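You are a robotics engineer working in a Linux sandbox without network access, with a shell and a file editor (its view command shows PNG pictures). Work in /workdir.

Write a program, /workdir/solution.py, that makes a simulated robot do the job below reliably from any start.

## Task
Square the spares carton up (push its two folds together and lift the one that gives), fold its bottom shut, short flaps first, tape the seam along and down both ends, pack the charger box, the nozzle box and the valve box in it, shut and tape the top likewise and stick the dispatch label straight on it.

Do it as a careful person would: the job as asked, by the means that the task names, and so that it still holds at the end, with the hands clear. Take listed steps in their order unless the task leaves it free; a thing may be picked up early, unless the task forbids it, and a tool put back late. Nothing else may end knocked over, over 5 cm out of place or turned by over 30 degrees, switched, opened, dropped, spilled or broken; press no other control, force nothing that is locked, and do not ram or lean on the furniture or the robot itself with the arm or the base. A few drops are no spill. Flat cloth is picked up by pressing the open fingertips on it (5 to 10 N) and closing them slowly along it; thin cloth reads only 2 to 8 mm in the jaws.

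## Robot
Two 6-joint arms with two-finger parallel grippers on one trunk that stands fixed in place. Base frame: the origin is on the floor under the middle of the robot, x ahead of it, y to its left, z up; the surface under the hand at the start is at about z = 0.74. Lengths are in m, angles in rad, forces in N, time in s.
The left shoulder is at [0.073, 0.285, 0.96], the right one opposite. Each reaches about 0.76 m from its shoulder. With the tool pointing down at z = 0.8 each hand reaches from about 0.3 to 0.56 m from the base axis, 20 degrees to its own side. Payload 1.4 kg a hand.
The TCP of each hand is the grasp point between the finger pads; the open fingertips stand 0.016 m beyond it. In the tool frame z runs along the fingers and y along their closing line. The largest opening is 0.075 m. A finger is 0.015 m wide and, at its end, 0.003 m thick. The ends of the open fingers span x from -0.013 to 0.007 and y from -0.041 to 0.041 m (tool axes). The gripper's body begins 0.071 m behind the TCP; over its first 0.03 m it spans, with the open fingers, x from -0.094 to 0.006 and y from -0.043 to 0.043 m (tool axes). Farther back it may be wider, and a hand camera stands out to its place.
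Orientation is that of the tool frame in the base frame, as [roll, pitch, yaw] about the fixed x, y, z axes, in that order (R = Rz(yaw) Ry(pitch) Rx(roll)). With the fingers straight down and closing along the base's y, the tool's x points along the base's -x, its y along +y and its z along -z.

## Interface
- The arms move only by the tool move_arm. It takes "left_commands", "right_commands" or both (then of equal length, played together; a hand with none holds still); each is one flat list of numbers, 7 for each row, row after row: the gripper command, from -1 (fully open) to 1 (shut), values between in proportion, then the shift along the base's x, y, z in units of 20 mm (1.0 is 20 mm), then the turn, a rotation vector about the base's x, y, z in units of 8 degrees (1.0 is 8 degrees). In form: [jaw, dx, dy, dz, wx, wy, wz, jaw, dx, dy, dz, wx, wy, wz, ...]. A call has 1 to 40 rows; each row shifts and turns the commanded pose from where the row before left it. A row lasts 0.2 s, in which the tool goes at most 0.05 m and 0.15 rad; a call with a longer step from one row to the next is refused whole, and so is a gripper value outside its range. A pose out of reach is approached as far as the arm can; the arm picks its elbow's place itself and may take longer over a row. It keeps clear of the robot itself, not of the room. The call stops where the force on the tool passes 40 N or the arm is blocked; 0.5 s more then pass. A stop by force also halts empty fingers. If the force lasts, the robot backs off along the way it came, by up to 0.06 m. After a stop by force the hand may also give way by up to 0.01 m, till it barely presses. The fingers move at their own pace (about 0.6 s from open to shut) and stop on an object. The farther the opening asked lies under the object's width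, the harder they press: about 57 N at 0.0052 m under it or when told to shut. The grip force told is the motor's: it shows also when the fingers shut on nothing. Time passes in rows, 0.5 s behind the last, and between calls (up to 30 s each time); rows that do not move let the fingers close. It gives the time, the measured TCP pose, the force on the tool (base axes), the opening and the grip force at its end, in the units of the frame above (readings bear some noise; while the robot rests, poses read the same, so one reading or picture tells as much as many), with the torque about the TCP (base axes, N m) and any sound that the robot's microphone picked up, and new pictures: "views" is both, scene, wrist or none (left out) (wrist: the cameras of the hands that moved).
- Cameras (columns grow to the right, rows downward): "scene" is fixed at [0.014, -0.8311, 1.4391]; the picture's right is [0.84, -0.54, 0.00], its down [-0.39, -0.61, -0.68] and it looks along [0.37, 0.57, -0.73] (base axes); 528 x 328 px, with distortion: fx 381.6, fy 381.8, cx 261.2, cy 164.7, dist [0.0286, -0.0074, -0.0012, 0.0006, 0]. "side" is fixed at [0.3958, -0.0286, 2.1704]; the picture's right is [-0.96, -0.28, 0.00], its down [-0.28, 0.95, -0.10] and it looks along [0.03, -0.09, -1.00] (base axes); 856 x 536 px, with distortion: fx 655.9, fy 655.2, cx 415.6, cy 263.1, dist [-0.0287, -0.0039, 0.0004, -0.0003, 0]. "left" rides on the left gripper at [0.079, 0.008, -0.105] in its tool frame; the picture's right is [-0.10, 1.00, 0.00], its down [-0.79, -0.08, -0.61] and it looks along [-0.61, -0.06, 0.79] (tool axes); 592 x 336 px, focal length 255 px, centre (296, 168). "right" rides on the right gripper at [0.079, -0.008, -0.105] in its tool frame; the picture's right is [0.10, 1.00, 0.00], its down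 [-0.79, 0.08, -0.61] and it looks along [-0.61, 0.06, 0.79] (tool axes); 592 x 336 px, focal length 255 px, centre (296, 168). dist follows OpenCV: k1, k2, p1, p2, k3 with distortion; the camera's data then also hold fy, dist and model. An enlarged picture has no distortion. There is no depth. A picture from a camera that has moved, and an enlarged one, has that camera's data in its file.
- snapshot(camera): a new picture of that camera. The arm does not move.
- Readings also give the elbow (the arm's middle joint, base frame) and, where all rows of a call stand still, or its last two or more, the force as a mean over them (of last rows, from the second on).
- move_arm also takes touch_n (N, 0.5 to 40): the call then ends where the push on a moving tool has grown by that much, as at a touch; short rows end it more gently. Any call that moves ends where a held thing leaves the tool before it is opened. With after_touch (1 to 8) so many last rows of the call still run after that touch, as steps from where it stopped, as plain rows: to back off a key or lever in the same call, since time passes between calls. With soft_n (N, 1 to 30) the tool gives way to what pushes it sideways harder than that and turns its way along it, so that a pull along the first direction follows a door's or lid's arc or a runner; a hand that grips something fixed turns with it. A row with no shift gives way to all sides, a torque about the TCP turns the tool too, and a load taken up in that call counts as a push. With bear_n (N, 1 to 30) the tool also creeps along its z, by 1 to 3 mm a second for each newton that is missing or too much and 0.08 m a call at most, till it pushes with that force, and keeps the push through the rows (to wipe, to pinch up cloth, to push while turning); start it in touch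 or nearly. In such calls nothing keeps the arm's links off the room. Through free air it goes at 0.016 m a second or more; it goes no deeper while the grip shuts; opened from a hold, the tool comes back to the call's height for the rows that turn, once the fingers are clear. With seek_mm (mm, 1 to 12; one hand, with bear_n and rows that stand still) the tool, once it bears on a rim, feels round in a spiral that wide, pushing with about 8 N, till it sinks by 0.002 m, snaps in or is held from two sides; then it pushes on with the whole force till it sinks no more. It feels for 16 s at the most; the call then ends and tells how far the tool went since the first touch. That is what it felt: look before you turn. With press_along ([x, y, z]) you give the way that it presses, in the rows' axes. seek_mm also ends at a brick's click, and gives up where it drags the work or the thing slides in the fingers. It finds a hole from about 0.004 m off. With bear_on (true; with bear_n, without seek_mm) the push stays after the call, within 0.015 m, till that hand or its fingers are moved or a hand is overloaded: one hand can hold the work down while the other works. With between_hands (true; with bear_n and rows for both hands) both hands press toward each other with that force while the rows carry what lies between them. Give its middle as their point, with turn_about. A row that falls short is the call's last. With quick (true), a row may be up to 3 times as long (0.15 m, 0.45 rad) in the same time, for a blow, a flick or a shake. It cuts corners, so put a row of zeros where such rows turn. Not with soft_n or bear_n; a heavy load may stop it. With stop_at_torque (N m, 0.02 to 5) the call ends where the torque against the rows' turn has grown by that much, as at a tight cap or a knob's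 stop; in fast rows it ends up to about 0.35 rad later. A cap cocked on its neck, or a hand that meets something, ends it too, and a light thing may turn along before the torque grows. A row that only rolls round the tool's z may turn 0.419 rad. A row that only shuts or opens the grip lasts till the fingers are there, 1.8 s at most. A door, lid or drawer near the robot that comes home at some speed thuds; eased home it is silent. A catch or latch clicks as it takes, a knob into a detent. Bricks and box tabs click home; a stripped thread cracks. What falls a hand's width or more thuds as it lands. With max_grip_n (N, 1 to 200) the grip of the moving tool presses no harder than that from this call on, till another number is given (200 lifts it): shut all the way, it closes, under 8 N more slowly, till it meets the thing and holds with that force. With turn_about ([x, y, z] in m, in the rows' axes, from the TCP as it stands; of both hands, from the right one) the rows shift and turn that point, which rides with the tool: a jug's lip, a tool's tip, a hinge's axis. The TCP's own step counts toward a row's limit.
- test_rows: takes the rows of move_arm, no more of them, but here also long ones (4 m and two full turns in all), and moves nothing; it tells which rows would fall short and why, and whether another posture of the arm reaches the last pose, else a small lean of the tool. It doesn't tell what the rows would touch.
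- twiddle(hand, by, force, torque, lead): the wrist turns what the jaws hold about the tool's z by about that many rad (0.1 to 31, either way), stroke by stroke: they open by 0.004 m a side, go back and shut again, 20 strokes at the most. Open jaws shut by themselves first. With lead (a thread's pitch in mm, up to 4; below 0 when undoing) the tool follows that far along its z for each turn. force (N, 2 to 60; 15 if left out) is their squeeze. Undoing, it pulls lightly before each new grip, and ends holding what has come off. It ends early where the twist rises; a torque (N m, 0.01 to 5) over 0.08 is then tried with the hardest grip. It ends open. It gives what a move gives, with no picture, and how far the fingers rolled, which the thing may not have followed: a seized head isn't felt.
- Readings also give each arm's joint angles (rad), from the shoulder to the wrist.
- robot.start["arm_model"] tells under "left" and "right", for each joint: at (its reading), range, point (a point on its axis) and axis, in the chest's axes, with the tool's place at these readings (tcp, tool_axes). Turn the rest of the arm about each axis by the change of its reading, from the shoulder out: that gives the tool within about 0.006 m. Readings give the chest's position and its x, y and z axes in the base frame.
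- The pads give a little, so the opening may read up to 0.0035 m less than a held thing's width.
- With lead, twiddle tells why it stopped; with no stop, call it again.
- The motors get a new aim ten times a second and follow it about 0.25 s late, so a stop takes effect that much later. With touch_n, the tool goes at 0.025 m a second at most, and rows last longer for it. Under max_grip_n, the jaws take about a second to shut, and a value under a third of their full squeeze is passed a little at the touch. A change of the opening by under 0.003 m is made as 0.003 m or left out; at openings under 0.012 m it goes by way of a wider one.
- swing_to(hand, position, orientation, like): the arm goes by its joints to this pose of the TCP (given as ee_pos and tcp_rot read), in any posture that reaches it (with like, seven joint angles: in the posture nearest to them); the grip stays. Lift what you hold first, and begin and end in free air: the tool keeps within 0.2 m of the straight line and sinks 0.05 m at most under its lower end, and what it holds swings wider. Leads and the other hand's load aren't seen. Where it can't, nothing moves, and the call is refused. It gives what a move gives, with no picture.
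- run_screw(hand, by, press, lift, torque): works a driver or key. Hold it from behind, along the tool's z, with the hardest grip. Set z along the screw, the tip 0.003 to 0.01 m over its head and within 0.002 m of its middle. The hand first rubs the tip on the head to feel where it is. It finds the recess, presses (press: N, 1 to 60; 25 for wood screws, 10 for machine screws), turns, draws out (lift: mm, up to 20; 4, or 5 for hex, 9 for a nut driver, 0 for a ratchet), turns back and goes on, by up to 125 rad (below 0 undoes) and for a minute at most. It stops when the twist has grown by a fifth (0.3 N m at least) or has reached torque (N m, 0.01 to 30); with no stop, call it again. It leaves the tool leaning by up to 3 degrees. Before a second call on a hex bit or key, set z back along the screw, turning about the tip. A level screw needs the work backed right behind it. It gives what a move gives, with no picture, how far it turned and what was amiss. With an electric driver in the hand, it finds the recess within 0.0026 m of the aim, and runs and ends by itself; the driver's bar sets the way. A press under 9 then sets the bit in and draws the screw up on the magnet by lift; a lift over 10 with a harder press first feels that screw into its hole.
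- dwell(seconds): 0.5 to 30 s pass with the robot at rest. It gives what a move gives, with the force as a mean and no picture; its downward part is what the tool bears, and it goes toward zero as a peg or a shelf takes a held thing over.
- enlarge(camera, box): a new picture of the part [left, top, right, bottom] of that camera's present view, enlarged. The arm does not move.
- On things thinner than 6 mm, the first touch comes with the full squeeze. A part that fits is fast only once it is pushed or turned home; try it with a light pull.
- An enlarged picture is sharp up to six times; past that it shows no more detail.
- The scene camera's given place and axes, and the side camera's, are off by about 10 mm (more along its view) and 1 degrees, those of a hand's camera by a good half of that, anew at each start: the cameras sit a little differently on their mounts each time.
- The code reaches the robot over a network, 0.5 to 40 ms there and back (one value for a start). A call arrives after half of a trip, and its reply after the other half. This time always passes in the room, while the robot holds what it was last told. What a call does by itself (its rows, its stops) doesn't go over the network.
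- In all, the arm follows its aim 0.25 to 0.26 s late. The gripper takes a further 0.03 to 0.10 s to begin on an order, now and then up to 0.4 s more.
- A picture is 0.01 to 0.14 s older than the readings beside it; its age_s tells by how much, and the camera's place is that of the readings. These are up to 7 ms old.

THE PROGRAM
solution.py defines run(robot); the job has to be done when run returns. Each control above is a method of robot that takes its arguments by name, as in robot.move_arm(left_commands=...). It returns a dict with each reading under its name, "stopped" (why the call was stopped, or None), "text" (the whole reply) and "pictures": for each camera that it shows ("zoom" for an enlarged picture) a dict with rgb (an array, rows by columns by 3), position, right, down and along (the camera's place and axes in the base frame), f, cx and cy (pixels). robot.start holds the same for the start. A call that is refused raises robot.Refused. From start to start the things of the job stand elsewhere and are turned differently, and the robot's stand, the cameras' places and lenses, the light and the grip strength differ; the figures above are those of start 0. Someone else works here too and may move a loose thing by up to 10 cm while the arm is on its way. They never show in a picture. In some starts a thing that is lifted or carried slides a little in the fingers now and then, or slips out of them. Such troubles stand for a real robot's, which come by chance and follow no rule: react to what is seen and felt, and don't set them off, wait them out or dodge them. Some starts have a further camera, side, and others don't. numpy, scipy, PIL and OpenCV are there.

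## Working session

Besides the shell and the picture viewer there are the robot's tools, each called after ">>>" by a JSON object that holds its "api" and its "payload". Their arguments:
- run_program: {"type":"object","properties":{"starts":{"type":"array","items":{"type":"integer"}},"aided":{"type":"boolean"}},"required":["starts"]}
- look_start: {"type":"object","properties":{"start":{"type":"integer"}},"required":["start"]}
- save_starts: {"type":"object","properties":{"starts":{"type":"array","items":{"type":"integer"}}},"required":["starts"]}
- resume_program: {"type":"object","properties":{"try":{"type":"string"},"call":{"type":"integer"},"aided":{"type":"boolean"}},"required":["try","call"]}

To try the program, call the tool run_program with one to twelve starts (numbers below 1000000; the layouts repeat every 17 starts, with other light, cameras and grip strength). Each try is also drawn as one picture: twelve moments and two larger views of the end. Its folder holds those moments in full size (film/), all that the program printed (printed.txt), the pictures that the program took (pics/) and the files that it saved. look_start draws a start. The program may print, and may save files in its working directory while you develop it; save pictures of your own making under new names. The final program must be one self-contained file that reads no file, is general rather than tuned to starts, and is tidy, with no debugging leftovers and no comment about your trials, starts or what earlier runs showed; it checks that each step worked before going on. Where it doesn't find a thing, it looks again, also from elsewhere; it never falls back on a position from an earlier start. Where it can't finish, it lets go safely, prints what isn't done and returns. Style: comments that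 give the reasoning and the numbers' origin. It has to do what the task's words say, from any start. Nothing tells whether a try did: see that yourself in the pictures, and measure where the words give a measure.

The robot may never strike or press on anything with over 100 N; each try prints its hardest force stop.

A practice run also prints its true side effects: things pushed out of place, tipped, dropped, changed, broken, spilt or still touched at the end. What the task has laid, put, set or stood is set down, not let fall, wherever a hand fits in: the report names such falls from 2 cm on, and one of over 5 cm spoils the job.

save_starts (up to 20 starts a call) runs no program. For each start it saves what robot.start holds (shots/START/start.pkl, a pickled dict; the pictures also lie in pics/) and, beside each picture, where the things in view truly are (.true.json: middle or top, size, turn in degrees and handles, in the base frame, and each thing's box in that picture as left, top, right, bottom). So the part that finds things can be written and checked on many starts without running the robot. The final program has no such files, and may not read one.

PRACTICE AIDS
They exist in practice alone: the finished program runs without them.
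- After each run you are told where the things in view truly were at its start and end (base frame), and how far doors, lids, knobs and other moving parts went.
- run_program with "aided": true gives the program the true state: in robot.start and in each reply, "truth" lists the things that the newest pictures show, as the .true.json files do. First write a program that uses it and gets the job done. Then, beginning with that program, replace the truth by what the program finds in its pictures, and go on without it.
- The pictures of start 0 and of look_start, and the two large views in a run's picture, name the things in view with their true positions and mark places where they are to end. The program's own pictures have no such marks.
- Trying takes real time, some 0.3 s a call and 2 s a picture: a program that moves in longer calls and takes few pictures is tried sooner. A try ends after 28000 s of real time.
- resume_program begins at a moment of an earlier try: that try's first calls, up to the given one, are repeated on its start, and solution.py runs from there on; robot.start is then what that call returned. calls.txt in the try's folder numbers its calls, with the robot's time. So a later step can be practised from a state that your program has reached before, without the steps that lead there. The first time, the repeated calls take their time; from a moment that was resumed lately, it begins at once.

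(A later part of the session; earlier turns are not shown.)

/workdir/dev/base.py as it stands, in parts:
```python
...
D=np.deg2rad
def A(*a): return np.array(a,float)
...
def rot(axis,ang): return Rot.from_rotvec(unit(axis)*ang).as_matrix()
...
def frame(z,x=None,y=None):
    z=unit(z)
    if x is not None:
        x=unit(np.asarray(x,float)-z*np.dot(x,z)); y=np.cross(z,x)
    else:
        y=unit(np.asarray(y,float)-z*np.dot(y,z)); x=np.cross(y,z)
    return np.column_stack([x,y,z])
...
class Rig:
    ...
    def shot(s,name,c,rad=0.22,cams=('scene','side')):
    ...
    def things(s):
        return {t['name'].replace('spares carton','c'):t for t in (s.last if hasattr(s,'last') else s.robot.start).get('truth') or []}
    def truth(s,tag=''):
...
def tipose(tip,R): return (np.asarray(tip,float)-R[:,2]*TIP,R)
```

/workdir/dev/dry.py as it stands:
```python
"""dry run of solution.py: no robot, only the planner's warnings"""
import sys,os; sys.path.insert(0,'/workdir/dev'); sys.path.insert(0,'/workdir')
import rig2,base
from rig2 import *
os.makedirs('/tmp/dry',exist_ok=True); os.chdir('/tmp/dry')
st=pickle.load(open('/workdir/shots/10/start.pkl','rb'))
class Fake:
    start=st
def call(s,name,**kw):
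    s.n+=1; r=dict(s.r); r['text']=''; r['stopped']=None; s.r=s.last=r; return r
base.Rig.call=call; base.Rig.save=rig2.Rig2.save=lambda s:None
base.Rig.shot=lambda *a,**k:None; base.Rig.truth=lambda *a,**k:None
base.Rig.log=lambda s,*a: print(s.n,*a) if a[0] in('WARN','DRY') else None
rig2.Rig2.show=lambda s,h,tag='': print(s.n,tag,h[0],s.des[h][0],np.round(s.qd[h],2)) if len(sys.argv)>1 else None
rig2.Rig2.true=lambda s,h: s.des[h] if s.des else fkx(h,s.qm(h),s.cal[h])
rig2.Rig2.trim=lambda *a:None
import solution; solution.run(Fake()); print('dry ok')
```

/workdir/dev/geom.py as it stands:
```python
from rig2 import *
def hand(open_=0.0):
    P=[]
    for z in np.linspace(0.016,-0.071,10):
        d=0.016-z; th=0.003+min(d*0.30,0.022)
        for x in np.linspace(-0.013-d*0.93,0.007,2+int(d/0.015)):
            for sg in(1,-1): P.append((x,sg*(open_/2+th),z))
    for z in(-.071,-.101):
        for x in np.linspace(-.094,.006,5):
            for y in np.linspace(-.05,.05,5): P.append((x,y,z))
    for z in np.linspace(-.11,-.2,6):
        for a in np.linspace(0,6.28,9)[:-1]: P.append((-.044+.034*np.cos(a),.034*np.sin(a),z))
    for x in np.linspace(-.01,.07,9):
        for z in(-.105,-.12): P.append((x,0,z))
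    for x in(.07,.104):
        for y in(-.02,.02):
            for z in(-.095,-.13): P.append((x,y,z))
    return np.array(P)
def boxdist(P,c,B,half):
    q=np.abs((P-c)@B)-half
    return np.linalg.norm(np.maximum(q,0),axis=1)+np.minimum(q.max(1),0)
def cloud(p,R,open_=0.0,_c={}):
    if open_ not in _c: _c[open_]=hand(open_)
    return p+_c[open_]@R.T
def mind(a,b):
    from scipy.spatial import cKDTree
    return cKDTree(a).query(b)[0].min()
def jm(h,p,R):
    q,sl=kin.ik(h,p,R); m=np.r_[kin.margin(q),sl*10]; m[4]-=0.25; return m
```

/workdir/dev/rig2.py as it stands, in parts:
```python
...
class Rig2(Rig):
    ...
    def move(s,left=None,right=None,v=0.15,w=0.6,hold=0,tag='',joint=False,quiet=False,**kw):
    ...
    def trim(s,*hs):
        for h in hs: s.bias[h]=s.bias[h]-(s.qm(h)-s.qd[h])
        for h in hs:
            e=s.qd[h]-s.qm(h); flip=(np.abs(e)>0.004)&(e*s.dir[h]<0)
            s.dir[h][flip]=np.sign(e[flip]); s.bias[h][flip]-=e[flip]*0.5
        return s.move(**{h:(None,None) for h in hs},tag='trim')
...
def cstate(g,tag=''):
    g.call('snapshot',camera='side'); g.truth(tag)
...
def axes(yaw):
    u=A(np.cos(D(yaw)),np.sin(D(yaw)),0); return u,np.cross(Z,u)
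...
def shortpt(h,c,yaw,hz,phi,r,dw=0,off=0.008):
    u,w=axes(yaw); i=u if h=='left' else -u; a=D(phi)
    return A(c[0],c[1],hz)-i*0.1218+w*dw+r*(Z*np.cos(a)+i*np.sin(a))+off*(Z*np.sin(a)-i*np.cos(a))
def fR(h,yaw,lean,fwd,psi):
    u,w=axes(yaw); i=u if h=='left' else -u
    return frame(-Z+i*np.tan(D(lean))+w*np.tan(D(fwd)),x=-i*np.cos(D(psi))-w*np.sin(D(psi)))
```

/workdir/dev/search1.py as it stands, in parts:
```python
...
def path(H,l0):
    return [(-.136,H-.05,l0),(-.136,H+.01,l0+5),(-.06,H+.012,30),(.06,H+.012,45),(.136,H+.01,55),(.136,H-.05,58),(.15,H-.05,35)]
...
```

View /workdir/pics/sheet.png

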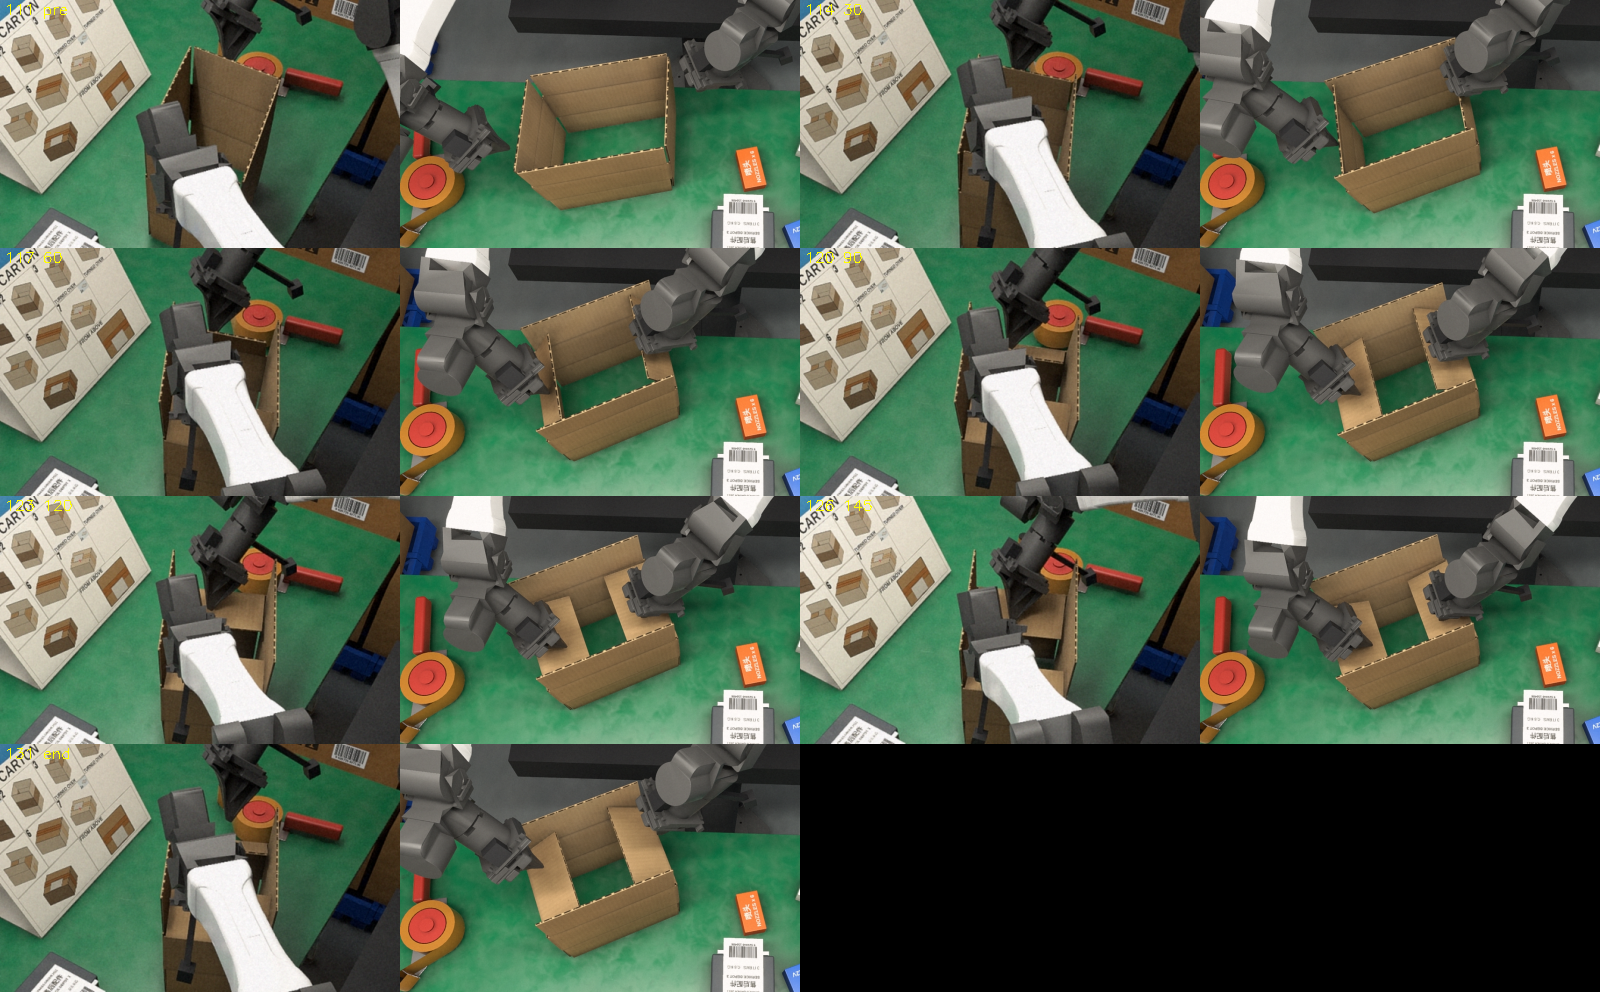

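```bash
cd /workdir
cat >> dev/rig2.py <<'E'
def longpt(sg,c,yaw,hz,psi,r,du=0,off=0.008):
    """sg=-1 near flap, +1 far flap"""
    u,w=axes(yaw); i=-sg*w; a=D(psi)
    return A(c[0],c[1],hz)-i*0.0868+u*du+r*(Z*np.cos(a)+i*np.sin(a))+off*(Z*np.sin(a)-i*np.cos(a))
def cpose(g):
    g.call('snapshot',camera='side'); g.truth(); t=g.things().get('c inside')
    if t is None: return g.mem['cp']
    g.mem['cp']=(A(*t['top'][:2]),t['yaw']); return g.mem['cp']
E
cat > solution.py <<'E'
import sys; sys.path.insert(0,'/workdir/dev')
from rig2 import *
def run(robot):
    g=Rig2(robot,10,'/workdir/runs/026_start10/state_131.pkl')
    c=A(.428,-.2015); yaw=-64; hz=.924; H=('left','right'); u,w=axes(yaw)
    R={'left':fR('left',yaw,36,5,10),'right':fR('right',yaw,25,20,55)}
    def P(h,phi,F=0):
        i=u if h=='left' else -u
        return (*tipose(shortpt(h,c,yaw,hz,phi,0.06,0),R[h]),1,F*(i*np.cos(D(phi))-Z*np.sin(D(phi))))
    g.move(**{h:P(h,40) for h in H})
    g.move(**{h:[P(h,p,np.interp(p,(55,110),(0,5))) for p in range(50,141,10)] for h in H},v=0.06)
    g.shot('140',A(*c,.95))
    g.move(**{h:P(h,145,9) for h in H},v=0.06); cstate(g)
    g.call('dwell',seconds=5); cstate(g)
    g.move(**{h:[P(h,p) for p in (130,100,80,60)] for h in H},v=0.06); cstate(g)
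    g.move(**{h:(g.des[h][0]-R[h][:,2]*0.08,None) for h in H},v=0.1); cstate(g)
    g.call('dwell',seconds=10)
    g.shot('end',A(*c,.95))
E
python3 dev/dry.py
cat > dev/search5.py <<'E'
import sys; sys.path.insert(0,'/workdir/dev')
from geom import *
def lR(yaw,az,tilt,psi):
    u,w=axes(yaw); d=u*np.cos(D(az))+w*np.sin(D(az)); z=d*np.sin(D(tilt))-Z*np.cos(D(tilt))
    return frame(z,x=-d)@rot(Z,D(psi))
def flapbox(sg,c,yaw,hz,psi):
    u,w=axes(yaw); i=-sg*w; a=D(psi); e=Z*np.cos(a)+i*np.sin(a)
    return longpt(sg,c,yaw,hz,psi,.0435,0,0),np.column_stack([u,e,np.cross(u,e)]),A(.118,.0435,.002)
if __name__=='__main__':
 yaw=-78; u,w=axes(yaw)
 for h,sg in(('left',1),('left',-1),('right',1),('right',-1)):
  for cs in([(.38,-.19)],[(.38,-.19),(.44,-.19)]):
   o=[]
   for az in range(-180,180,15):
    for tilt in(0,15,30,45,60,70):
      for psi in range(-180,180,30):
        R=lR(yaw,az,tilt,psi); m=9; cl=9
        for c in cs:
          for hz in(.928,.841):
            for phi,r in((-20,.07),(0,.07),(45,.07),(90,.07)):
                p,_=tipose(longpt(sg,c,yaw,hz,phi,r),R); m=min(m,jm(h,p,R).min())
                if m<0: break
                if hz>.9 and c[0]<.4 and phi>=0:
                    P=cloud(p,R); P=P[np.linalg.norm(P-p,axis=1)>0.04]
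                    cl=min(cl,boxdist(P,*flapbox(sg,c,yaw,hz,phi)).min())
            if m<0: break
          if m<0: break
        if m>0: o.append((round(min(m/10,cl),3),az,tilt,psi,round(m,2),round(cl,3)))
   o.sort(reverse=True); print(h,sg,cs)
   for x in o[:4]: print('   ',[float(v) for v in x])
E
python3 dev/search5.py
```

```text
139 WARN {'right J4'}
dry ok
left 1 [(0.38, -0.19)]
    [0.026, 60.0, 70.0, 90.0, 0.43, 0.026]
    [0.026, 60.0, 70.0, 60.0, 0.45, 0.026]
    [0.026, 60.0, 60.0, 90.0, 0.32, 0.026]
    [0.026, 45.0, 60.0, 60.0, 0.53, 0.026]
left 1 [(0.38, -0.19), (0.44, -0.19)]
    [0.026, 60.0, 70.0, 90.0, 0.32, 0.026]
    [0.025, 60.0, 70.0, 30.0, 0.25, 0.025]
    [0.024, 60.0, 70.0, 60.0, 0.24, 0.026]
    [0.022, 60.0, 70.0, 120.0, 0.22, 0.024]
left -1 [(0.38, -0.19)]
    [0.032, 30.0, 45.0, 60.0, 0.53, 0.032]
    [0.029, 60.0, 60.0, 0.0, 0.4, 0.029]
    [0.028, 30.0, 45.0, 30.0, 0.44, 0.028]
    [0.027, 15.0, 45.0, 30.0, 0.57, 0.027]
left -1 [(0.38, -0.19), (0.44, -0.19)]
    [0.032, 30.0, 45.0, 60.0, 0.36, 0.032]
    [0.029, 60.0, 60.0, 0.0, 0.4, 0.029]
    [0.027, 15.0, 45.0, 30.0, 0.31, 0.027]
    [0.026, 15.0, 45.0, 60.0, 0.48, 0.026]
right 1 [(0.38, -0.19)]
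    [0.034, 90.0, 30.0, 0.0, 0.61, 0.034]
    [0.033, 105.0, 30.0, 0.0, 0.6, 0.033]
    [0.033, 75.0, 30.0, 0.0, 0.56, 0.033]
    [0.032, 105.0, 45.0, 0.0, 0.52, 0.032]
right 1 [(0.38, -0.19), (0.44, -0.19)]
    [0.032, 105.0, 45.0, 0.0, 0.52, 0.032]
    [0.032, 90.0, 45.0, 0.0, 0.52, 0.032]
    [0.032, 75.0, 45.0, 0.0, 0.57, 0.032]
    [0.029, 75.0, 60.0, 0.0, 0.32, 0.029]
right -1 [(0.38, -0.19)]
    [0.032, 120.0, 45.0, 0.0, 0.36, 0.032]
    [0.032, 105.0, 45.0, 0.0, 0.32, 0.032]
    [0.032, 90.0, 45.0, 0.0, 0.33, 0.032]
    [0.032, 75.0, 45.0, 0.0, 0.39, 0.032]
right -1 [(0.38, -0.19), (0.44, -0.19)]
    [0.032, 120.0, 45.0, 0.0, 0.36, 0.032]
    [0.032, 105.0, 45.0, 0.0, 0.32, 0.032]
    [0.032, 90.0, 45.0, 0.0, 0.33, 0.032]
    [0.032, 75.0, 45.0, 0.0, 0.39, 0.032]
```

>>> {"api": "resume_program", "payload": {"try": "runs/026_start10", "call": 131, "aided": true}}

```text
start 10: the program ran to its end; ended at 195 s after 15 calls; force stops 0; side effects: none; picture: runs/027_start10/film.png
truly, at the start (base frame, m): spares carton middle [0.445, -0.135, 0.742], turned -90.0 degrees; charger box middle [0.581, 0.213, 0.76], turned -68.0 degrees; spares carton inside top [0.4, -0.135, 0.828], turned -90.0 degrees; nozzle box middle [0.454, 0.089, 0.756], turned -167.0 degrees; valve box middle [0.403, 0.227, 0.758], turned -20.0 degrees; dispatch label middle [0.58, 0.07, 0.815], turned -90.0 degrees; spares carton front bottom flap middle [0.351, -0.135, 0.742], turned to 0.0 degrees (shut 90.0, open 0.0); spares carton left bottom flap middle [0.355, -0.1, 0.749], turned to 0.0 degrees (shut 90.0, open 0.0); spares carton back bottom flap middle [0.351, -0.305, 0.752], turned to 0.0 degrees (shut 90.0, open 0.0); spares carton left wall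 middle [0.445, -0.1, 0.749], turned to 2.0 degrees (shut 90.0, open 0.0); spares carton back wall middle [0.445, -0.305, 0.752], turned to 178.0 degrees (shut 90.0, open 0.0); spares carton front top flap middle [0.539, -0.135, 0.742], turned to 0.0 degrees (shut 90.0, open 0.0); spares carton left top flap middle [0.535, -0.1, 0.749], turned to 0.0 degrees (shut 90.0, open 0.0); spares carton back top flap middle [0.539, -0.305, 0.752], turned to 0.0 degrees (shut 90.0, open 0.0); label feeder middle [0.606, 0.07, 0.777], turned -90.0 degrees; red tape gun middle [0.479, -0.576, 0.769], turned 10.0 degrees
truly, at the end (base frame, m): spares carton middle [0.349, -0.235, 0.876], turned -64.0 degrees; charger box middle [0.581, 0.213, 0.76], turned -68.0 degrees; spares carton inside top [0.427, -0.198, 0.921], turned -64.0 degrees; nozzle box middle [0.454, 0.089, 0.756], turned -167.0 degrees; valve box middle [0.403, 0.227, 0.758], turned -20.0 degrees; dispatch label middle [0.58, 0.07, 0.815], turned -90.0 degrees; spares carton right bottom flap middle [0.464, -0.271, 0.927], turned to 84.6 degrees (shut 90.0, open 0.0); spares carton left bottom flap middle [0.393, -0.13, 0.928], turned to 83.3 degrees (shut 90.0, open 0.0); spares carton front bottom flap middle [0.348, -0.236, 0.97], turned to -1.4 degrees (shut 90.0, open 0.0); spares carton right wall middle [0.482, -0.31, 0.876], turned to 87.7 degrees (shut 90.0, open 0.0); spares carton left wall middle [0.376, -0.091, 0.876], turned to 87.7 degrees (shut 90.0, open 0.0); spares carton back bottom flap middle [0.51, -0.165, 0.97], turned to -1.5 degrees (shut 90.0, open 0.0); spares carton back wall middle [0.509, -0.166, 0.876], turned to 92.3 degrees (shut 90.0, open 0.0); spares carton right top flap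 middle [0.482, -0.311, 0.787], turned to -0.1 degrees (shut 90.0, open 0.0); spares carton left top flap middle [0.377, -0.092, 0.787], turned to 1.2 degrees (shut 90.0, open 0.0); spares carton front top flap middle [0.35, -0.235, 0.783], turned to 1.2 degrees (shut 90.0, open 0.0)
truly, parts that move: spares carton front bottom flap turns from 90 (shut) to 0 (open) degrees: 0 at the start, -4.6 to 1.1 on the way, -1.4 at the end; spares carton left bottom flap turns from 90 (shut) to 0 (open) degrees: 0 at the start, 0 to 141.2 on the way, 83.3 at the end; spares carton back bottom flap turns from 90 (shut) to 0 (open) degrees: 0 at the start, -6.5 to 0.3 on the way, -1.5 at the end; spares carton left wall turns from 90 (shut) to 0 (open) degrees: 2 at the start, 2 to 87.8 on the way, 87.7 at the end; spares carton back wall turns from 90 (shut) to 0 (open) degrees: 178 at the start, 92.2 to 178 on the way, 92.3 at the end; spares carton front top flap turns from 90 (shut) to 0 (open) degrees: 0 at the start, 0 to 2 on the way, 1.2 at the end; spares carton left top flap turns from 90 (shut) to 0 (open) degrees: 0 at the start, 0 to 1.2 on the way, 1.2 at the end; spares carton back top flap turns from 90 (shut) to 0 (open) degrees: 0 at the start, -0.9 to 3.9 on the way, 1.6 at the end
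```

```bash
cd /workdir; dev/l 2 170
```

```text
/workdir/runs/027_start10 2
[132 172s]  l [ 0.378 -0.111  0.982] err [-6  2 -6] deg [ 0.6  1.2 -0.9] F [-4  6 -3] w0.0 q [ 0.89  0.56  1.14  0.79  1.47 -0.06]
[132 172s]  r [ 0.467 -0.279  0.989] err [ 1 10  0] deg [1.6 1.6 1.2] F [-6  1 -2] w0.0 q [-0.08  0.55  1.12  1.41  1.02 -1.09]
[133 174s]  l [ 0.388 -0.122  0.891] err [-2  2 -5] deg [0.7 0.6 0.1] F [ 4 -6  6] w0.0 q [ 0.9   0.65  1.36  0.48  1.5  -0.04]
[133 174s]  r [ 0.463 -0.28   0.895] err [ 3 -1 -2] deg [-1.2  1.1  1.3] F [-2  2  4] w0.0 q [-0.06  0.53  1.5   1.02  1.07 -1.08]
[135 174s] T 140 c:[0.349, -0.236, 0.876] y-64 t90 lbf:141.2 rbf:139.7 lw:87.7 rw:87.7 rtf:-0.1 ltf:1.2 bw:92.3 fbf:-1.4 bbf:-1.5 ftf:1.6
[136 175s]  l [ 0.386 -0.121  0.89 ] err [-1  0 -2] deg [ 0.7  0.1 -0.8] F [  5 -10   8] w0.0 q [ 0.9   0.64  1.38  0.46  1.49 -0.06]
[136 175s]  r [ 0.464 -0.283  0.893] err [ 3 -1 -1] deg [-1.5  0.8  1.5] F [-8  7  5] w0.0 q [-0.07  0.53  1.5   1.02  1.07 -1.09]
[137 175s] T  c:[0.349, -0.235, 0.876] y-64 t90 lbf:140.6 rbf:141.4 lw:87.7 rw:87.7 rtf:-0.1 ltf:1.2 bw:92.3 fbf:-1.4 bbf:-1.5 ftf:1.3
[139 181s] T  c:[0.349, -0.235, 0.876] y-64 t90 lbf:140.6 rbf:141.4 lw:87.7 rw:87.7 rtf:-0.1 ltf:1.2 bw:92.3 fbf:-1.4 bbf:-1.5 ftf:1.1
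[140 183s]  l [ 0.39  -0.125  0.958] err [ -1   2 -16] deg [1.5 1.6 0.1] F [-1  0 -2] w0.0 q [ 0.9   0.66  1.06  0.78  1.49 -0.05]
[140 183s]  r [ 0.462 -0.269  0.977] err [3 7 2] deg [0.7 0.5 1.9] F [-6  2 -3] w0.0 q [-0.05  0.49  1.24  1.31  1.03 -1.07]
[141 183s] T  c:[0.349, -0.235, 0.876] y-64 t90 lbf:83.3 rbf:84.6 lw:87.7 rw:87.7 bbf:-1.5 fbf:-1.4 bw:92.3 ltf:1.2 rtf:-0.1 ftf:1.2
[141 183s] WARN {'right J4'}
[142 185s] TEXT ['right hand out of reach, approached as far as the arm can: row 3 (row 3: joint 4 at its end (1 is at the shoulder); short by 0.011 m and 0.017 rad)']
[142 185s]  l [ 0.368 -0.099  1.014] err [  3 -11 -24] deg [ 0.6  1.2 -0.6] F [ 3 -5  2] w0.0 q [ 0.89  0.51  1.09  0.89  1.48 -0.06]
[142 185s]  r [ 0.46  -0.294  1.017] err [ 10  21 -26] deg [ 0.6 -0.3  2.1] F [-7  2 -3] w0.0 q [-0.11  0.53  1.03  1.51  1.03 -1.15]
[143 185s] T  c:[0.349, -0.235, 0.876] y-64 t90 rbf:84.6 lbf:83.3 fbf:-1.4 rw:87.7 lw:87.7 bbf:-1.5 bw:92.3 rtf:-0.1 ltf:1.2 ftf:1.2
[146 195s] T end c:[0.349, -0.235, 0.876] y-64 t90 rbf:84.6 lbf:83.3 fbf:-1.4 rw:87.7 lw:87.7 bbf:-1.5 bw:92.3 rtf:-0.1 ltf:1.2 ftf:1.2
```

View /workdir/pics/sheet.png

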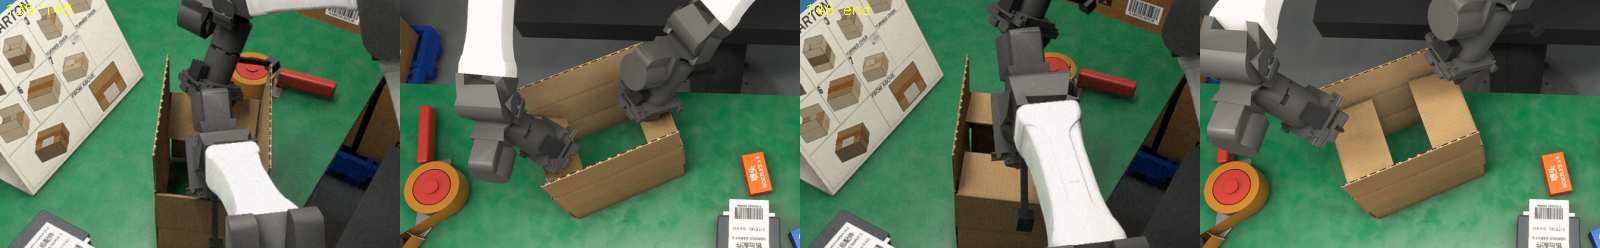

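```bash
cd /workdir
cat >> dev/rig2.py <<'E'
def lR(yaw,az,tilt,psi=0):
    u,w=axes(yaw); d=u*np.cos(D(az))+w*np.sin(D(az)); z=d*np.sin(D(tilt))-Z*np.cos(D(tilt))
    return frame(z,x=-d)@rot(Z,D(psi))
def jawfor(o): return 1-2*o/0.075
E
cat > /tmp/s.py <<'E'
import sys; sys.path.insert(0,'/workdir/dev')
from geom import *
for c,yaw in(((.38,-.19),-78),((.44,-.19),-78),((.44,-.19),-64),((.44,-.19),-90)):
  u,w=axes(yaw); print(c,yaw)
  for tilt in(45,55,65):
    o=[]
    for az in(0,10,20,30,40):
        R=lR(yaw,az,tilt); n=R[:,1]*np.sign(R[:,1]@w); m=np.full(7,9.)
        for hz in(.928,.841):
            for phi in(-15,0,45,90):
                p,_=tipose(longpt(1,c,yaw,hz,phi,.07,0,.002)-n*.02,R); m=np.minimum(m,jm('left',p,R))
        o.append('%d:%.2f(%d)'%(az,m.min(),m.argmin()+1))
    print('  L tilt',tilt,*o)
  for tilt in(35,45,55):
    o=[]
    for az in(90,105,120,135):
        R=lR(yaw,az,tilt); m=np.full(7,9.)
        for hz in(.928,.841):
            for phi in(-20,0,45,90):
                p,_=tipose(longpt(-1,c,yaw,hz,phi,.07),R); m=np.minimum(m,jm('right',p,R))
        o.append('%d:%.2f(%d)'%(az,m.min(),m.argmin()+1))
    print('  R tilt',tilt,*o)
E
python3 /tmp/s.py
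```

```text
(0.38, -0.19) -78
  L tilt 45 0:-0.18(7) 10:-0.10(7) 20:-0.06(7) 30:-0.08(7) 40:-0.14(7)
  L tilt 55 0:0.22(7) 10:0.33(7) 20:0.38(7) 30:0.36(7) 40:0.30(7)
  L tilt 65 0:0.61(7) 10:0.73(7) 20:0.79(7) 30:0.78(7) 40:0.70(7)
  R tilt 35 90:0.48(3) 105:0.47(3) 120:0.50(3) 135:0.48(4)
  R tilt 45 90:0.33(3) 105:0.32(3) 120:0.36(3) 135:0.44(3)
  R tilt 55 90:0.19(3) 105:0.17(3) 120:0.22(3) 135:0.33(3)
(0.44, -0.19) -78
  L tilt 45 0:-0.59(7) 10:-0.49(7) 20:-0.44(7) 30:-0.44(7) 40:-0.48(7)
  L tilt 55 0:-0.20(7) 10:-0.08(7) 20:-0.01(7) 30:0.00(7) 40:-0.05(7)
  L tilt 65 0:0.17(7) 10:0.31(7) 20:0.39(7) 30:0.41(7) 40:0.36(7)
  R tilt 35 90:0.61(3) 105:0.61(3) 120:0.65(3) 135:0.55(4)
  R tilt 45 90:0.43(3) 105:0.43(3) 120:0.49(3) 135:0.59(3)
  R tilt 55 90:0.25(3) 105:0.26(3) 120:0.33(3) 135:0.47(3)
(0.44, -0.19) -64
  L tilt 45 0:-0.27(7) 10:-0.23(7) 20:-0.24(7) 30:-0.30(7) 40:-0.40(7)
  L tilt 55 0:0.16(7) 10:0.21(7) 20:0.20(7) 30:0.14(7) 40:0.02(7)
  L tilt 65 0:0.55(7) 10:0.61(7) 20:0.61(7) 30:0.54(7) 40:0.41(7)
  R tilt 35 90:0.62(3) 105:0.63(4) 120:0.51(4) 135:0.35(4)
  R tilt 45 90:0.45(3) 105:0.52(3) 120:0.61(5) 135:0.38(4)
  R tilt 55 90:0.28(3) 105:0.37(3) 120:0.42(5) 135:0.33(5)
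(0.44, -0.19) -90
  L tilt 45 0:-0.91(7) 10:-0.76(7) 20:-0.65(7) 30:-0.60(7) 40:-0.59(7)
  L tilt 55 0:-0.57(7) 10:-0.37(7) 20:-0.24(7) 30:-0.17(7) 40:-0.16(7)
  L tilt 65 0:-0.23(7) 10:-0.01(7) 20:0.14(7) 30:0.23(7) 40:0.25(7)
  R tilt 35 90:0.66(3) 105:0.62(3) 120:0.62(3) 135:0.66(3)
  R tilt 45 90:0.50(3) 105:0.45(3) 120:0.45(3) 135:0.49(3)
  R tilt 55 90:0.33(3) 105:0.27(3) 120:0.27(3) 135:0.33(3)
```

```bash
cd /workdir; cat >> dev/rig2.py <<'E'
def foldlong(g,c,yaw,hz,shots=False,tilt=58,az=10,uhold=-0.06,Fh=16):
    u,w=axes(yaw); RL=lR(yaw,az,tilt); RR=lR(yaw,125,42); n=RL[:,1]*np.sign(RL[:,1]@w)
    def nrm(sg,psi): return -sg*w*np.cos(D(psi))-Z*np.sin(D(psi))
    def L(psi,o=0.035,du=-0.01,r=0.07,F=0,up=0):
        return (*tipose(longpt(1,c,yaw,hz,psi,r,du,0.004)-n*o/2+Z*up,RL),jawfor(o),F*nrm(1,psi))
    def Rr(psi,du=-0.01,r=0.07,F=0,up=0): return (*tipose(longpt(-1,c,yaw,hz,psi,r,du)+Z*up,RR),1,F*nrm(-1,psi))
    g.move(left=L(-12,0.05,up=0.05),right=Rr(-30,up=0.02),joint=True,quiet=True)
    g.move(left=L(-12,0.05),right=Rr(-15),v=0.08)
    if shots: g.shot('pre',A(*c,.95))
    g.move(left=[L(p,F=f) for p,f in((0,0),(15,1.5),(30,3),(40,4))],right=[Rr(p,F=f) for p,f in((0,0),(15,1.5),(30,3),(40,4))],v=0.05)
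    if shots: g.shot('40',A(*c,.95))
    g.move(left=[L(p,du=d,F=5) for p,d in((42,-.015),(45,-.025),(50,-.04))],right=[Rr(p,du=d,F=f,r=r) for p,d,f,r in((55,0,5,.07),(72,.02,6,.065),(90,.04,9,.06))],v=0.05)
    if shots: g.shot('near',A(*c,.95))
    hold=(*tipose(A(*c,hz+0.008)+u*uhold,RL),-1,-Z*Fh)
    g.move(left=[L(62,du=uhold,F=6),L(72,0.075,du=uhold,F=7,r=.06),hold],v=0.05)
    if shots: g.shot('both',A(*c,.95))
    g.move(right=[Rr(90,.04,.06),Rr(90,.06,.03,up=0.08)])
E
cat > solution.py <<'E'
import sys; sys.path.insert(0,'/workdir/dev')
from rig2 import *
def run(robot):
    g=Rig2(robot,10,'/workdir/runs/027_start10/state_141.pkl')
    c=A(.429,-.2); yaw=-64; hz=.928; u,w=axes(yaw)
    g.move(left=(g.des['left'][0]-u*0.08+Z*0.04,None),right=(g.des['right'][0]+u*0.1,lR(yaw,125,42)),quiet=True)
    g.move(left=(g.des['left'][0]+Z*0.06,lR(yaw,10,58)),right=(g.des['right'][0]-w*0.13,None),quiet=True)
    foldlong(g,c,yaw,hz,True)
    g.shot('end',A(*c,.95))
E
python3 dev/dry.py
```

```text
dry ok
```

>>> {"api": "resume_program", "payload": {"try": "runs/027_start10", "call": 141, "aided": true}}

```text
start 10: the program ran to its end; ended at 199 s after 18 calls; force stops 0; side effects: spares carton back bottom is still touched; spares carton front bottom is still touched; picture: runs/028_start10/film.png
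truly, at the start (base frame, m): spares carton middle [0.445, -0.135, 0.742], turned -90.0 degrees; charger box middle [0.581, 0.213, 0.76], turned -68.0 degrees; spares carton inside top [0.4, -0.135, 0.828], turned -90.0 degrees; nozzle box middle [0.454, 0.089, 0.756], turned -167.0 degrees; valve box middle [0.403, 0.227, 0.758], turned -20.0 degrees; dispatch label middle [0.58, 0.07, 0.815], turned -90.0 degrees; spares carton front bottom flap middle [0.351, -0.135, 0.742], turned to 0.0 degrees (shut 90.0, open 0.0); spares carton left bottom flap middle [0.355, -0.1, 0.749], turned to 0.0 degrees (shut 90.0, open 0.0); spares carton back bottom flap middle [0.351, -0.305, 0.752], turned to 0.0 degrees (shut 90.0, open 0.0); spares carton left wall middle [0.445, -0.1, 0.749], turned to 2.0 degrees (shut 90.0, open 0.0); spares carton back wall middle [0.445, -0.305, 0.752], turned to 178.0 degrees (shut 90.0, open 0.0); spares carton front top flap middle [0.539, -0.135, 0.742], turned to 0.0 degrees (shut 90.0, open 0.0); spares carton left top flap middle [0.535, -0.1, 0.749], turned to 0.0 degrees (shut 90.0, open 0.0); spares carton back top flap middle [0.539, -0.305, 0.752], turned to 0.0 degrees (shut 90.0, open 0.0); label feeder middle [0.606, 0.07, 0.777], turned -90.0 degrees; red tape gun middle [0.479, -0.576, 0.769], turned 10.0 degrees
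truly, at the end (base frame, m): spares carton middle [0.348, -0.246, 0.876], turned -57.0 degrees; charger box middle [0.581, 0.213, 0.76], turned -68.0 degrees; spares carton inside top [0.421, -0.199, 0.921], turned -57.0 degrees; nozzle box middle [0.454, 0.089, 0.756], turned -167.0 degrees; valve box middle [0.403, 0.227, 0.758], turned -20.0 degrees; dispatch label middle [0.58, 0.07, 0.815], turned -90.0 degrees; spares carton left bottom flap middle [0.379, -0.134, 0.924], turned to 89.2 degrees (shut 90.0, open 0.0); spares carton back bottom flap middle [0.49, -0.159, 0.97], turned to 9.4 degrees (shut 90.0, open 0.0); spares carton left wall middle [0.356, -0.098, 0.876], turned to 88.9 degrees (shut 90.0, open 0.0); spares carton back wall middle [0.496, -0.155, 0.876], turned to 91.1 degrees (shut 90.0, open 0.0); spares carton front bottom flap middle [0.383, -0.223, 0.936], turned to 77.6 degrees (shut 90.0, open 0.0); spares carton right bottom flap middle [0.465, -0.266, 0.924], turned to 88.8 degrees (shut 90.0, open 0.0); spares carton left top flap middle [0.357, -0.098, 0.787], turned to 1.2 degrees (shut 90.0, open 0.0); spares carton back top flap middle [0.496, -0.155, 0.783], turned to 0.4 degrees (shut 90.0, open 0.0); spares carton right wall middle [0.487, -0.303, 0.876], turned to 88.9 degrees (shut 90.0, open 0.0); spares carton front top flap middle [0.349, -0.245, 0.783], turned to 1.3 degrees (shut 90.0, open 0.0)
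truly, parts that move: spares carton front bottom flap turns from 90 (shut) to 0 (open) degrees: 0 at the start, -1.4 to 90.3 on the way, 77.6 at the end; spares carton left bottom flap turns from 90 (shut) to 0 (open) degrees: 0 at the start, 0 to 141.2 on the way, 89.2 at the end; spares carton back bottom flap turns from 90 (shut) to 0 (open) degrees: 0 at the start, -1.5 to 19.9 on the way, 9.4 at the end; spares carton left wall turns from 90 (shut) to 0 (open) degrees: 2 at the start, 2 to 92.1 on the way, 88.9 at the end; spares carton back wall turns from 90 (shut) to 0 (open) degrees: 178 at the start, 87.9 to 178 on the way, 91.1 at the end; spares carton front top flap turns from 90 (shut) to 0 (open) degrees: 0 at the start, 0 to 13 on the way, 1.3 at the end; spares carton left top flap turns from 90 (shut) to 0 (open) degrees: 0 at the start, 0 to 1.2 on the way, 1.2 at the end; spares carton back top flap turns from 90 (shut) to 0 (open) degrees: 0 at the start, 0 to 2.1 on the way, 0.4 at the end
```

```bash
cd /workdir; dev/l 2 170
```

```text
/workdir/runs/028_start10 5
[145 190s]  l [ 0.486 -0.146  0.983] err [ -5   2 -21] deg [ 2.1  2.4 -0.7] F [ 6 -5  2] w50.2 q [ 0.78  0.69  1.11  0.34  1.4  -0.13]
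[145 190s]  r [ 0.321 -0.242  1.006] err [3 8 1] deg [0.6 1.4 1.6] F [ 0 -1  2] w0.0 q [-0.06 -0.28  2.02  1.04  0.91 -1.01]
[147 190s] T pre c:[0.349, -0.235, 0.876] y-64 t90 bbf:-1.5 fbf:-1.4 lbf:83.3 bw:92.3 rbf:84.6 lw:87.7 rw:87.7 btf:2.1 ftf:1.2 ltf:1.2
[148 192s]  l [ 0.464 -0.156  0.984] err [21 15 -8] deg [ 1.4 -1.6  3.3] F [10  0  4] w35.7 q [ 0.85  0.61  1.28  0.2   1.55 -0.08]
[148 192s]  r [ 0.355 -0.219  0.989] err [-21   3 -10] deg [-0.2  7.6  0.6] F [-10  -4   1] w0.0 q [ 0.05 -0.08  1.92  0.97  0.96 -0.87]
[150 192s] T 40 c:[0.354, -0.237, 0.876] y-63 t90 fbf:23.2 bbf:16.4 lbf:84.1 bw:90.2 rbf:84.5 lw:89.8 rw:89.8 ftf:0.8 btf:1.4 ltf:1.2
[151 194s]  l [ 0.435 -0.148  0.98 ] err [13  0 -5] deg [-0.  -1.9  2.1] F [ 9 -5  4] w35.3 q [ 0.88  0.49  1.49  0.08  1.55 -0.07]
[151 194s]  r [ 0.378 -0.229  0.941] err [-39  28  -7] deg [ 5.9 12.   2.2] F [-6  4 11] w0.0 q [-0.04  0.12  1.92  0.91  0.83 -0.98]
[153 194s] T near c:[0.336, -0.247, 0.874] y-63 t89 fbf:90.3 bbf:19.9 lbf:90.0 rbf:90.0 bw:87.9 lw:92.1 rw:92.1 ftf:13.0 rtf:-0.1 ltf:1.2
[154 197s] STOP stopped in row 10 (left hand): the arm was blocked (hand on something 
[154 197s]  l [ 0.418 -0.113  0.94 ] err [0 0 0] deg [0. 0. 0.] F [2 1 0] w74.9 q [ 0.89  0.42  1.74 -0.06  1.62 -0.12]
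[156 197s] T both c:[0.338, -0.246, 0.875] y-62 t89 fbf:90.2 lbf:90.0 rbf:90.0 bbf:12.9 lw:92.1 bw:87.9 rw:92.1 ftf:12.2 ltf:1.2 btf:0.5
[157 199s]  r [ 0.395 -0.253  1.059] err [-4 35 31] deg [7.8 1.  3.9] F [ 0  1 -1] w0.0 q [-0.14  0.06  1.55  1.25  0.76 -1.13]
[159 199s] T end c:[0.348, -0.246, 0.876] y-57 t90 lbf:89.2 bbf:9.4 lw:88.9 bw:91.1 fbf:77.6 rbf:88.8 ltf:1.2 btf:0.4 rw:88.9 ftf:1.3
```

View /workdir/pics/sheet.png

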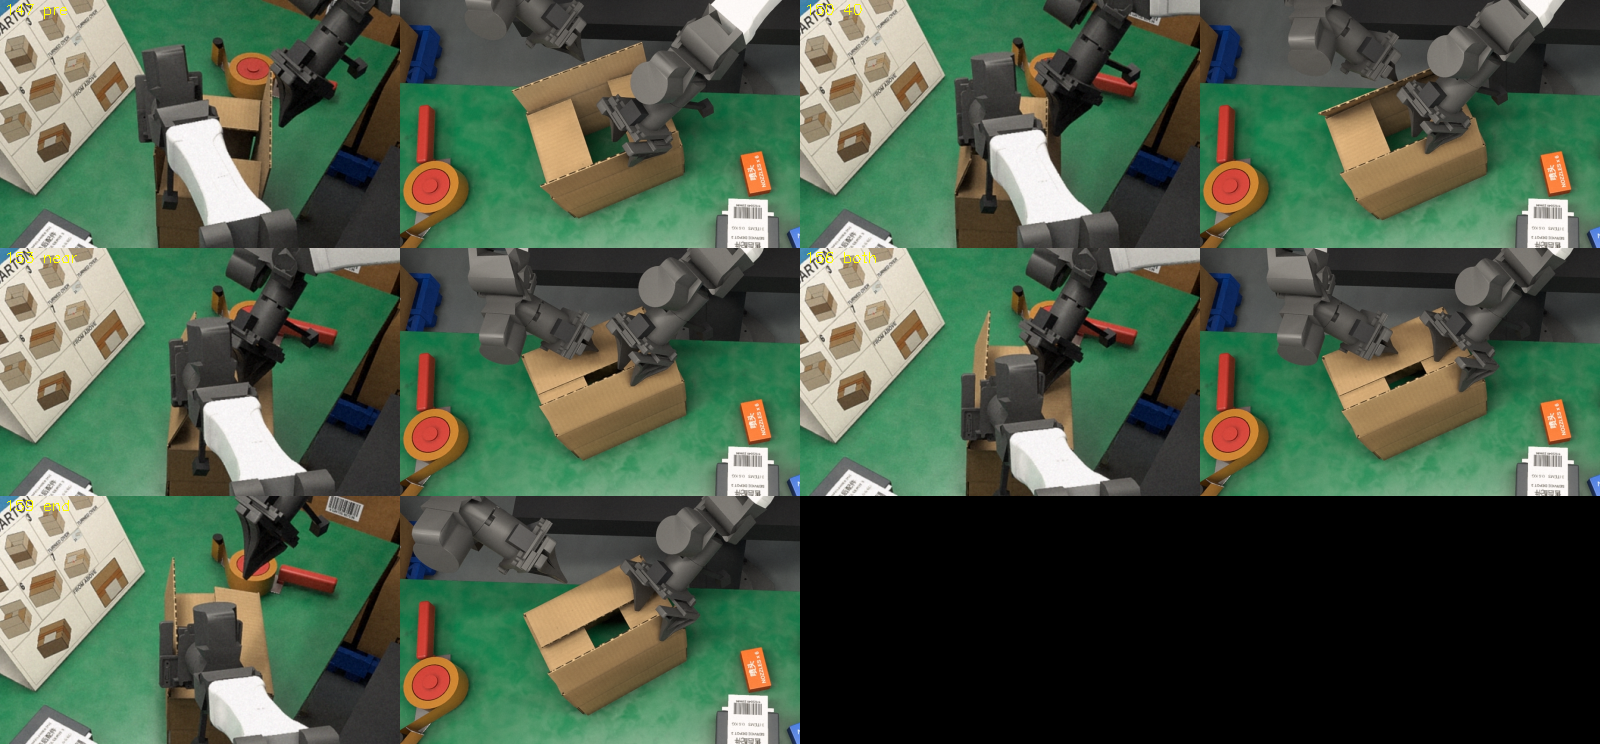

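```bash
cd /workdir; cat >> dev/rig2.py <<'E'
def foldlong(g,c,yaw,hz,shots=False,tilt=58,az=8,uhold=-0.05,Fh=13):
    u,w=axes(yaw); RL=lR(yaw,az,tilt); RR=lR(yaw,125,42)
    def nrm(sg,psi): return -sg*w*np.cos(D(psi))-Z*np.sin(D(psi))
    def L(psi,du=0,r=0.072,F=0,up=0,o=0): return (*tipose(longpt(1,c,yaw,hz,psi,r,du,0.007)+Z*up,RL),jawfor(o),F*nrm(1,psi))
    def Rr(psi,du=0,r=0.072,F=0,up=0): return (*tipose(longpt(-1,c,yaw,hz,psi,r,du,0.009)+Z*up,RR),1,F*nrm(-1,psi))
    g.move(left=L(-20,up=0.05),right=Rr(-30,up=0.02),joint=True,quiet=True)
    g.move(left=L(-20),right=Rr(-20),v=0.08); g.trim('left','right')
    if shots: g.shot('pre',A(*c,.95))
    seq=((0,0,0),(10,4,0),(20,6,0),(35,6,0),(50,6,0))
    g.move(left=[L(p,F=f) for p,f,d in seq],right=[Rr(p,F=f) for p,f,d in seq],v=0.05)
    if shots: g.shot('50',A(*c,.95))
    seq=((62,6,.015),(76,7,.03),(90,8,.04))
    g.move(left=[L(p,-d,F=f,r=.067) for p,f,d in seq],right=[Rr(p,d,F=f,r=.067) for p,f,d in seq],v=0.05)
    if shots: g.shot('90',A(*c,.95))
    def hold(F,up=0): return (*tipose(A(*c,hz+0.008+up)+u*uhold,RL),jawfor(0.04),-Z*F)
    g.move(left=[L(84,-.04,F=5,r=.067),hold(5,0.006),hold(Fh)],v=0.03)
    if shots: g.shot('both',A(*c,.95))
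    g.move(right=[Rr(90,.04,.06),Rr(90,.06,.03,up=0.08)])
E
python3 dev/dry.py
```

```text
dry ok
```

>>> {"api": "resume_program", "payload": {"try": "runs/027_start10", "call": 141, "aided": true}}

```text
start 10: the program ran to its end; ended at 200 s after 19 calls; force stops 0; side effects: spares carton back bottom is still touched; spares carton front bottom is still touched; picture: runs/029_start10/film.png
truly, at the start (base frame, m): spares carton middle [0.445, -0.135, 0.742], turned -90.0 degrees; charger box middle [0.581, 0.213, 0.76], turned -68.0 degrees; spares carton inside top [0.4, -0.135, 0.828], turned -90.0 degrees; nozzle box middle [0.454, 0.089, 0.756], turned -167.0 degrees; valve box middle [0.403, 0.227, 0.758], turned -20.0 degrees; dispatch label middle [0.58, 0.07, 0.815], turned -90.0 degrees; spares carton front bottom flap middle [0.351, -0.135, 0.742], turned to 0.0 degrees (shut 90.0, open 0.0); spares carton left bottom flap middle [0.355, -0.1, 0.749], turned to 0.0 degrees (shut 90.0, open 0.0); spares carton back bottom flap middle [0.351, -0.305, 0.752], turned to 0.0 degrees (shut 90.0, open 0.0); spares carton left wall middle [0.445, -0.1, 0.749], turned to 2.0 degrees (shut 90.0, open 0.0); spares carton back wall middle [0.445, -0.305, 0.752], turned to 178.0 degrees (shut 90.0, open 0.0); spares carton front top flap middle [0.539, -0.135, 0.742], turned to 0.0 degrees (shut 90.0, open 0.0); spares carton left top flap middle [0.535, -0.1, 0.749], turned to 0.0 degrees (shut 90.0, open 0.0); spares carton back top flap middle [0.539, -0.305, 0.752], turned to 0.0 degrees (shut 90.0, open 0.0); label feeder middle [0.606, 0.07, 0.777], turned -90.0 degrees; red tape gun middle [0.479, -0.576, 0.769], turned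 10.0 degrees
truly, at the end (base frame, m): spares carton middle [0.352, -0.237, 0.876], turned -63.0 degrees; charger box middle [0.581, 0.213, 0.76], turned -68.0 degrees; spares carton inside top [0.43, -0.198, 0.921], turned -63.0 degrees; nozzle box middle [0.454, 0.089, 0.756], turned -167.0 degrees; valve box middle [0.403, 0.227, 0.758], turned -20.0 degrees; dispatch label middle [0.58, 0.07, 0.815], turned -90.0 degrees; spares carton left bottom flap middle [0.395, -0.129, 0.924], turned to 89.2 degrees (shut 90.0, open 0.0); spares carton back bottom flap middle [0.471, -0.18, 0.937], turned to 77.1 degrees (shut 90.0, open 0.0); spares carton front bottom flap middle [0.39, -0.218, 0.935], turned to 78.9 degrees (shut 90.0, open 0.0); spares carton left wall middle [0.376, -0.09, 0.876], turned to 89.3 degrees (shut 90.0, open 0.0); spares carton back wall middle [0.509, -0.161, 0.876], turned to 90.7 degrees (shut 90.0, open 0.0); spares carton right bottom flap middle [0.466, -0.269, 0.924], turned to 89.1 degrees (shut 90.0, open 0.0); spares carton left top flap middle [0.377, -0.091, 0.787], turned to 1.2 degrees (shut 90.0, open 0.0); spares carton right wall middle [0.485, -0.308, 0.876], turned to 89.3 degrees (shut 90.0, open 0.0); spares carton back top flap middle [0.507, -0.162, 0.783], turned to 2.7 degrees (shut 90.0, open 0.0); spares carton front top flap middle [0.352, -0.237, 0.783], turned to 0.0 degrees (shut 90.0, open 0.0)
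truly, parts that move: spares carton front bottom flap turns from 90 (shut) to 0 (open) degrees: 0 at the start, -1.4 to 89.7 on the way, 78.9 at the end; spares carton left bottom flap turns from 90 (shut) to 0 (open) degrees: 0 at the start, 0 to 90 on the way, 89.2 at the end; spares carton back bottom flap turns from 90 (shut) to 0 (open) degrees: 0 at the start, -1.5 to 90.3 on the way, 77.1 at the end; spares carton left wall turns from 90 (shut) to 0 (open) degrees: 2 at the start, 2 to 89.6 on the way, 89.3 at the end; spares carton back wall turns from 90 (shut) to 0 (open) degrees: 178 at the start, 90.4 to 178 on the way, 90.7 at the end; spares carton front top flap turns from 90 (shut) to 0 (open) degrees: 0 at the start, -3.9 to 1.2 on the way, 0 at the end; spares carton left top flap turns from 90 (shut) to 0 (open) degrees: 0 at the start, 0 to 1.2 on the way, 1.2 at the end; spares carton back top flap turns from 90 (shut) to 0 (open) degrees: 0 at the start, 0 to 6.6 on the way, 2.7 at the end
```

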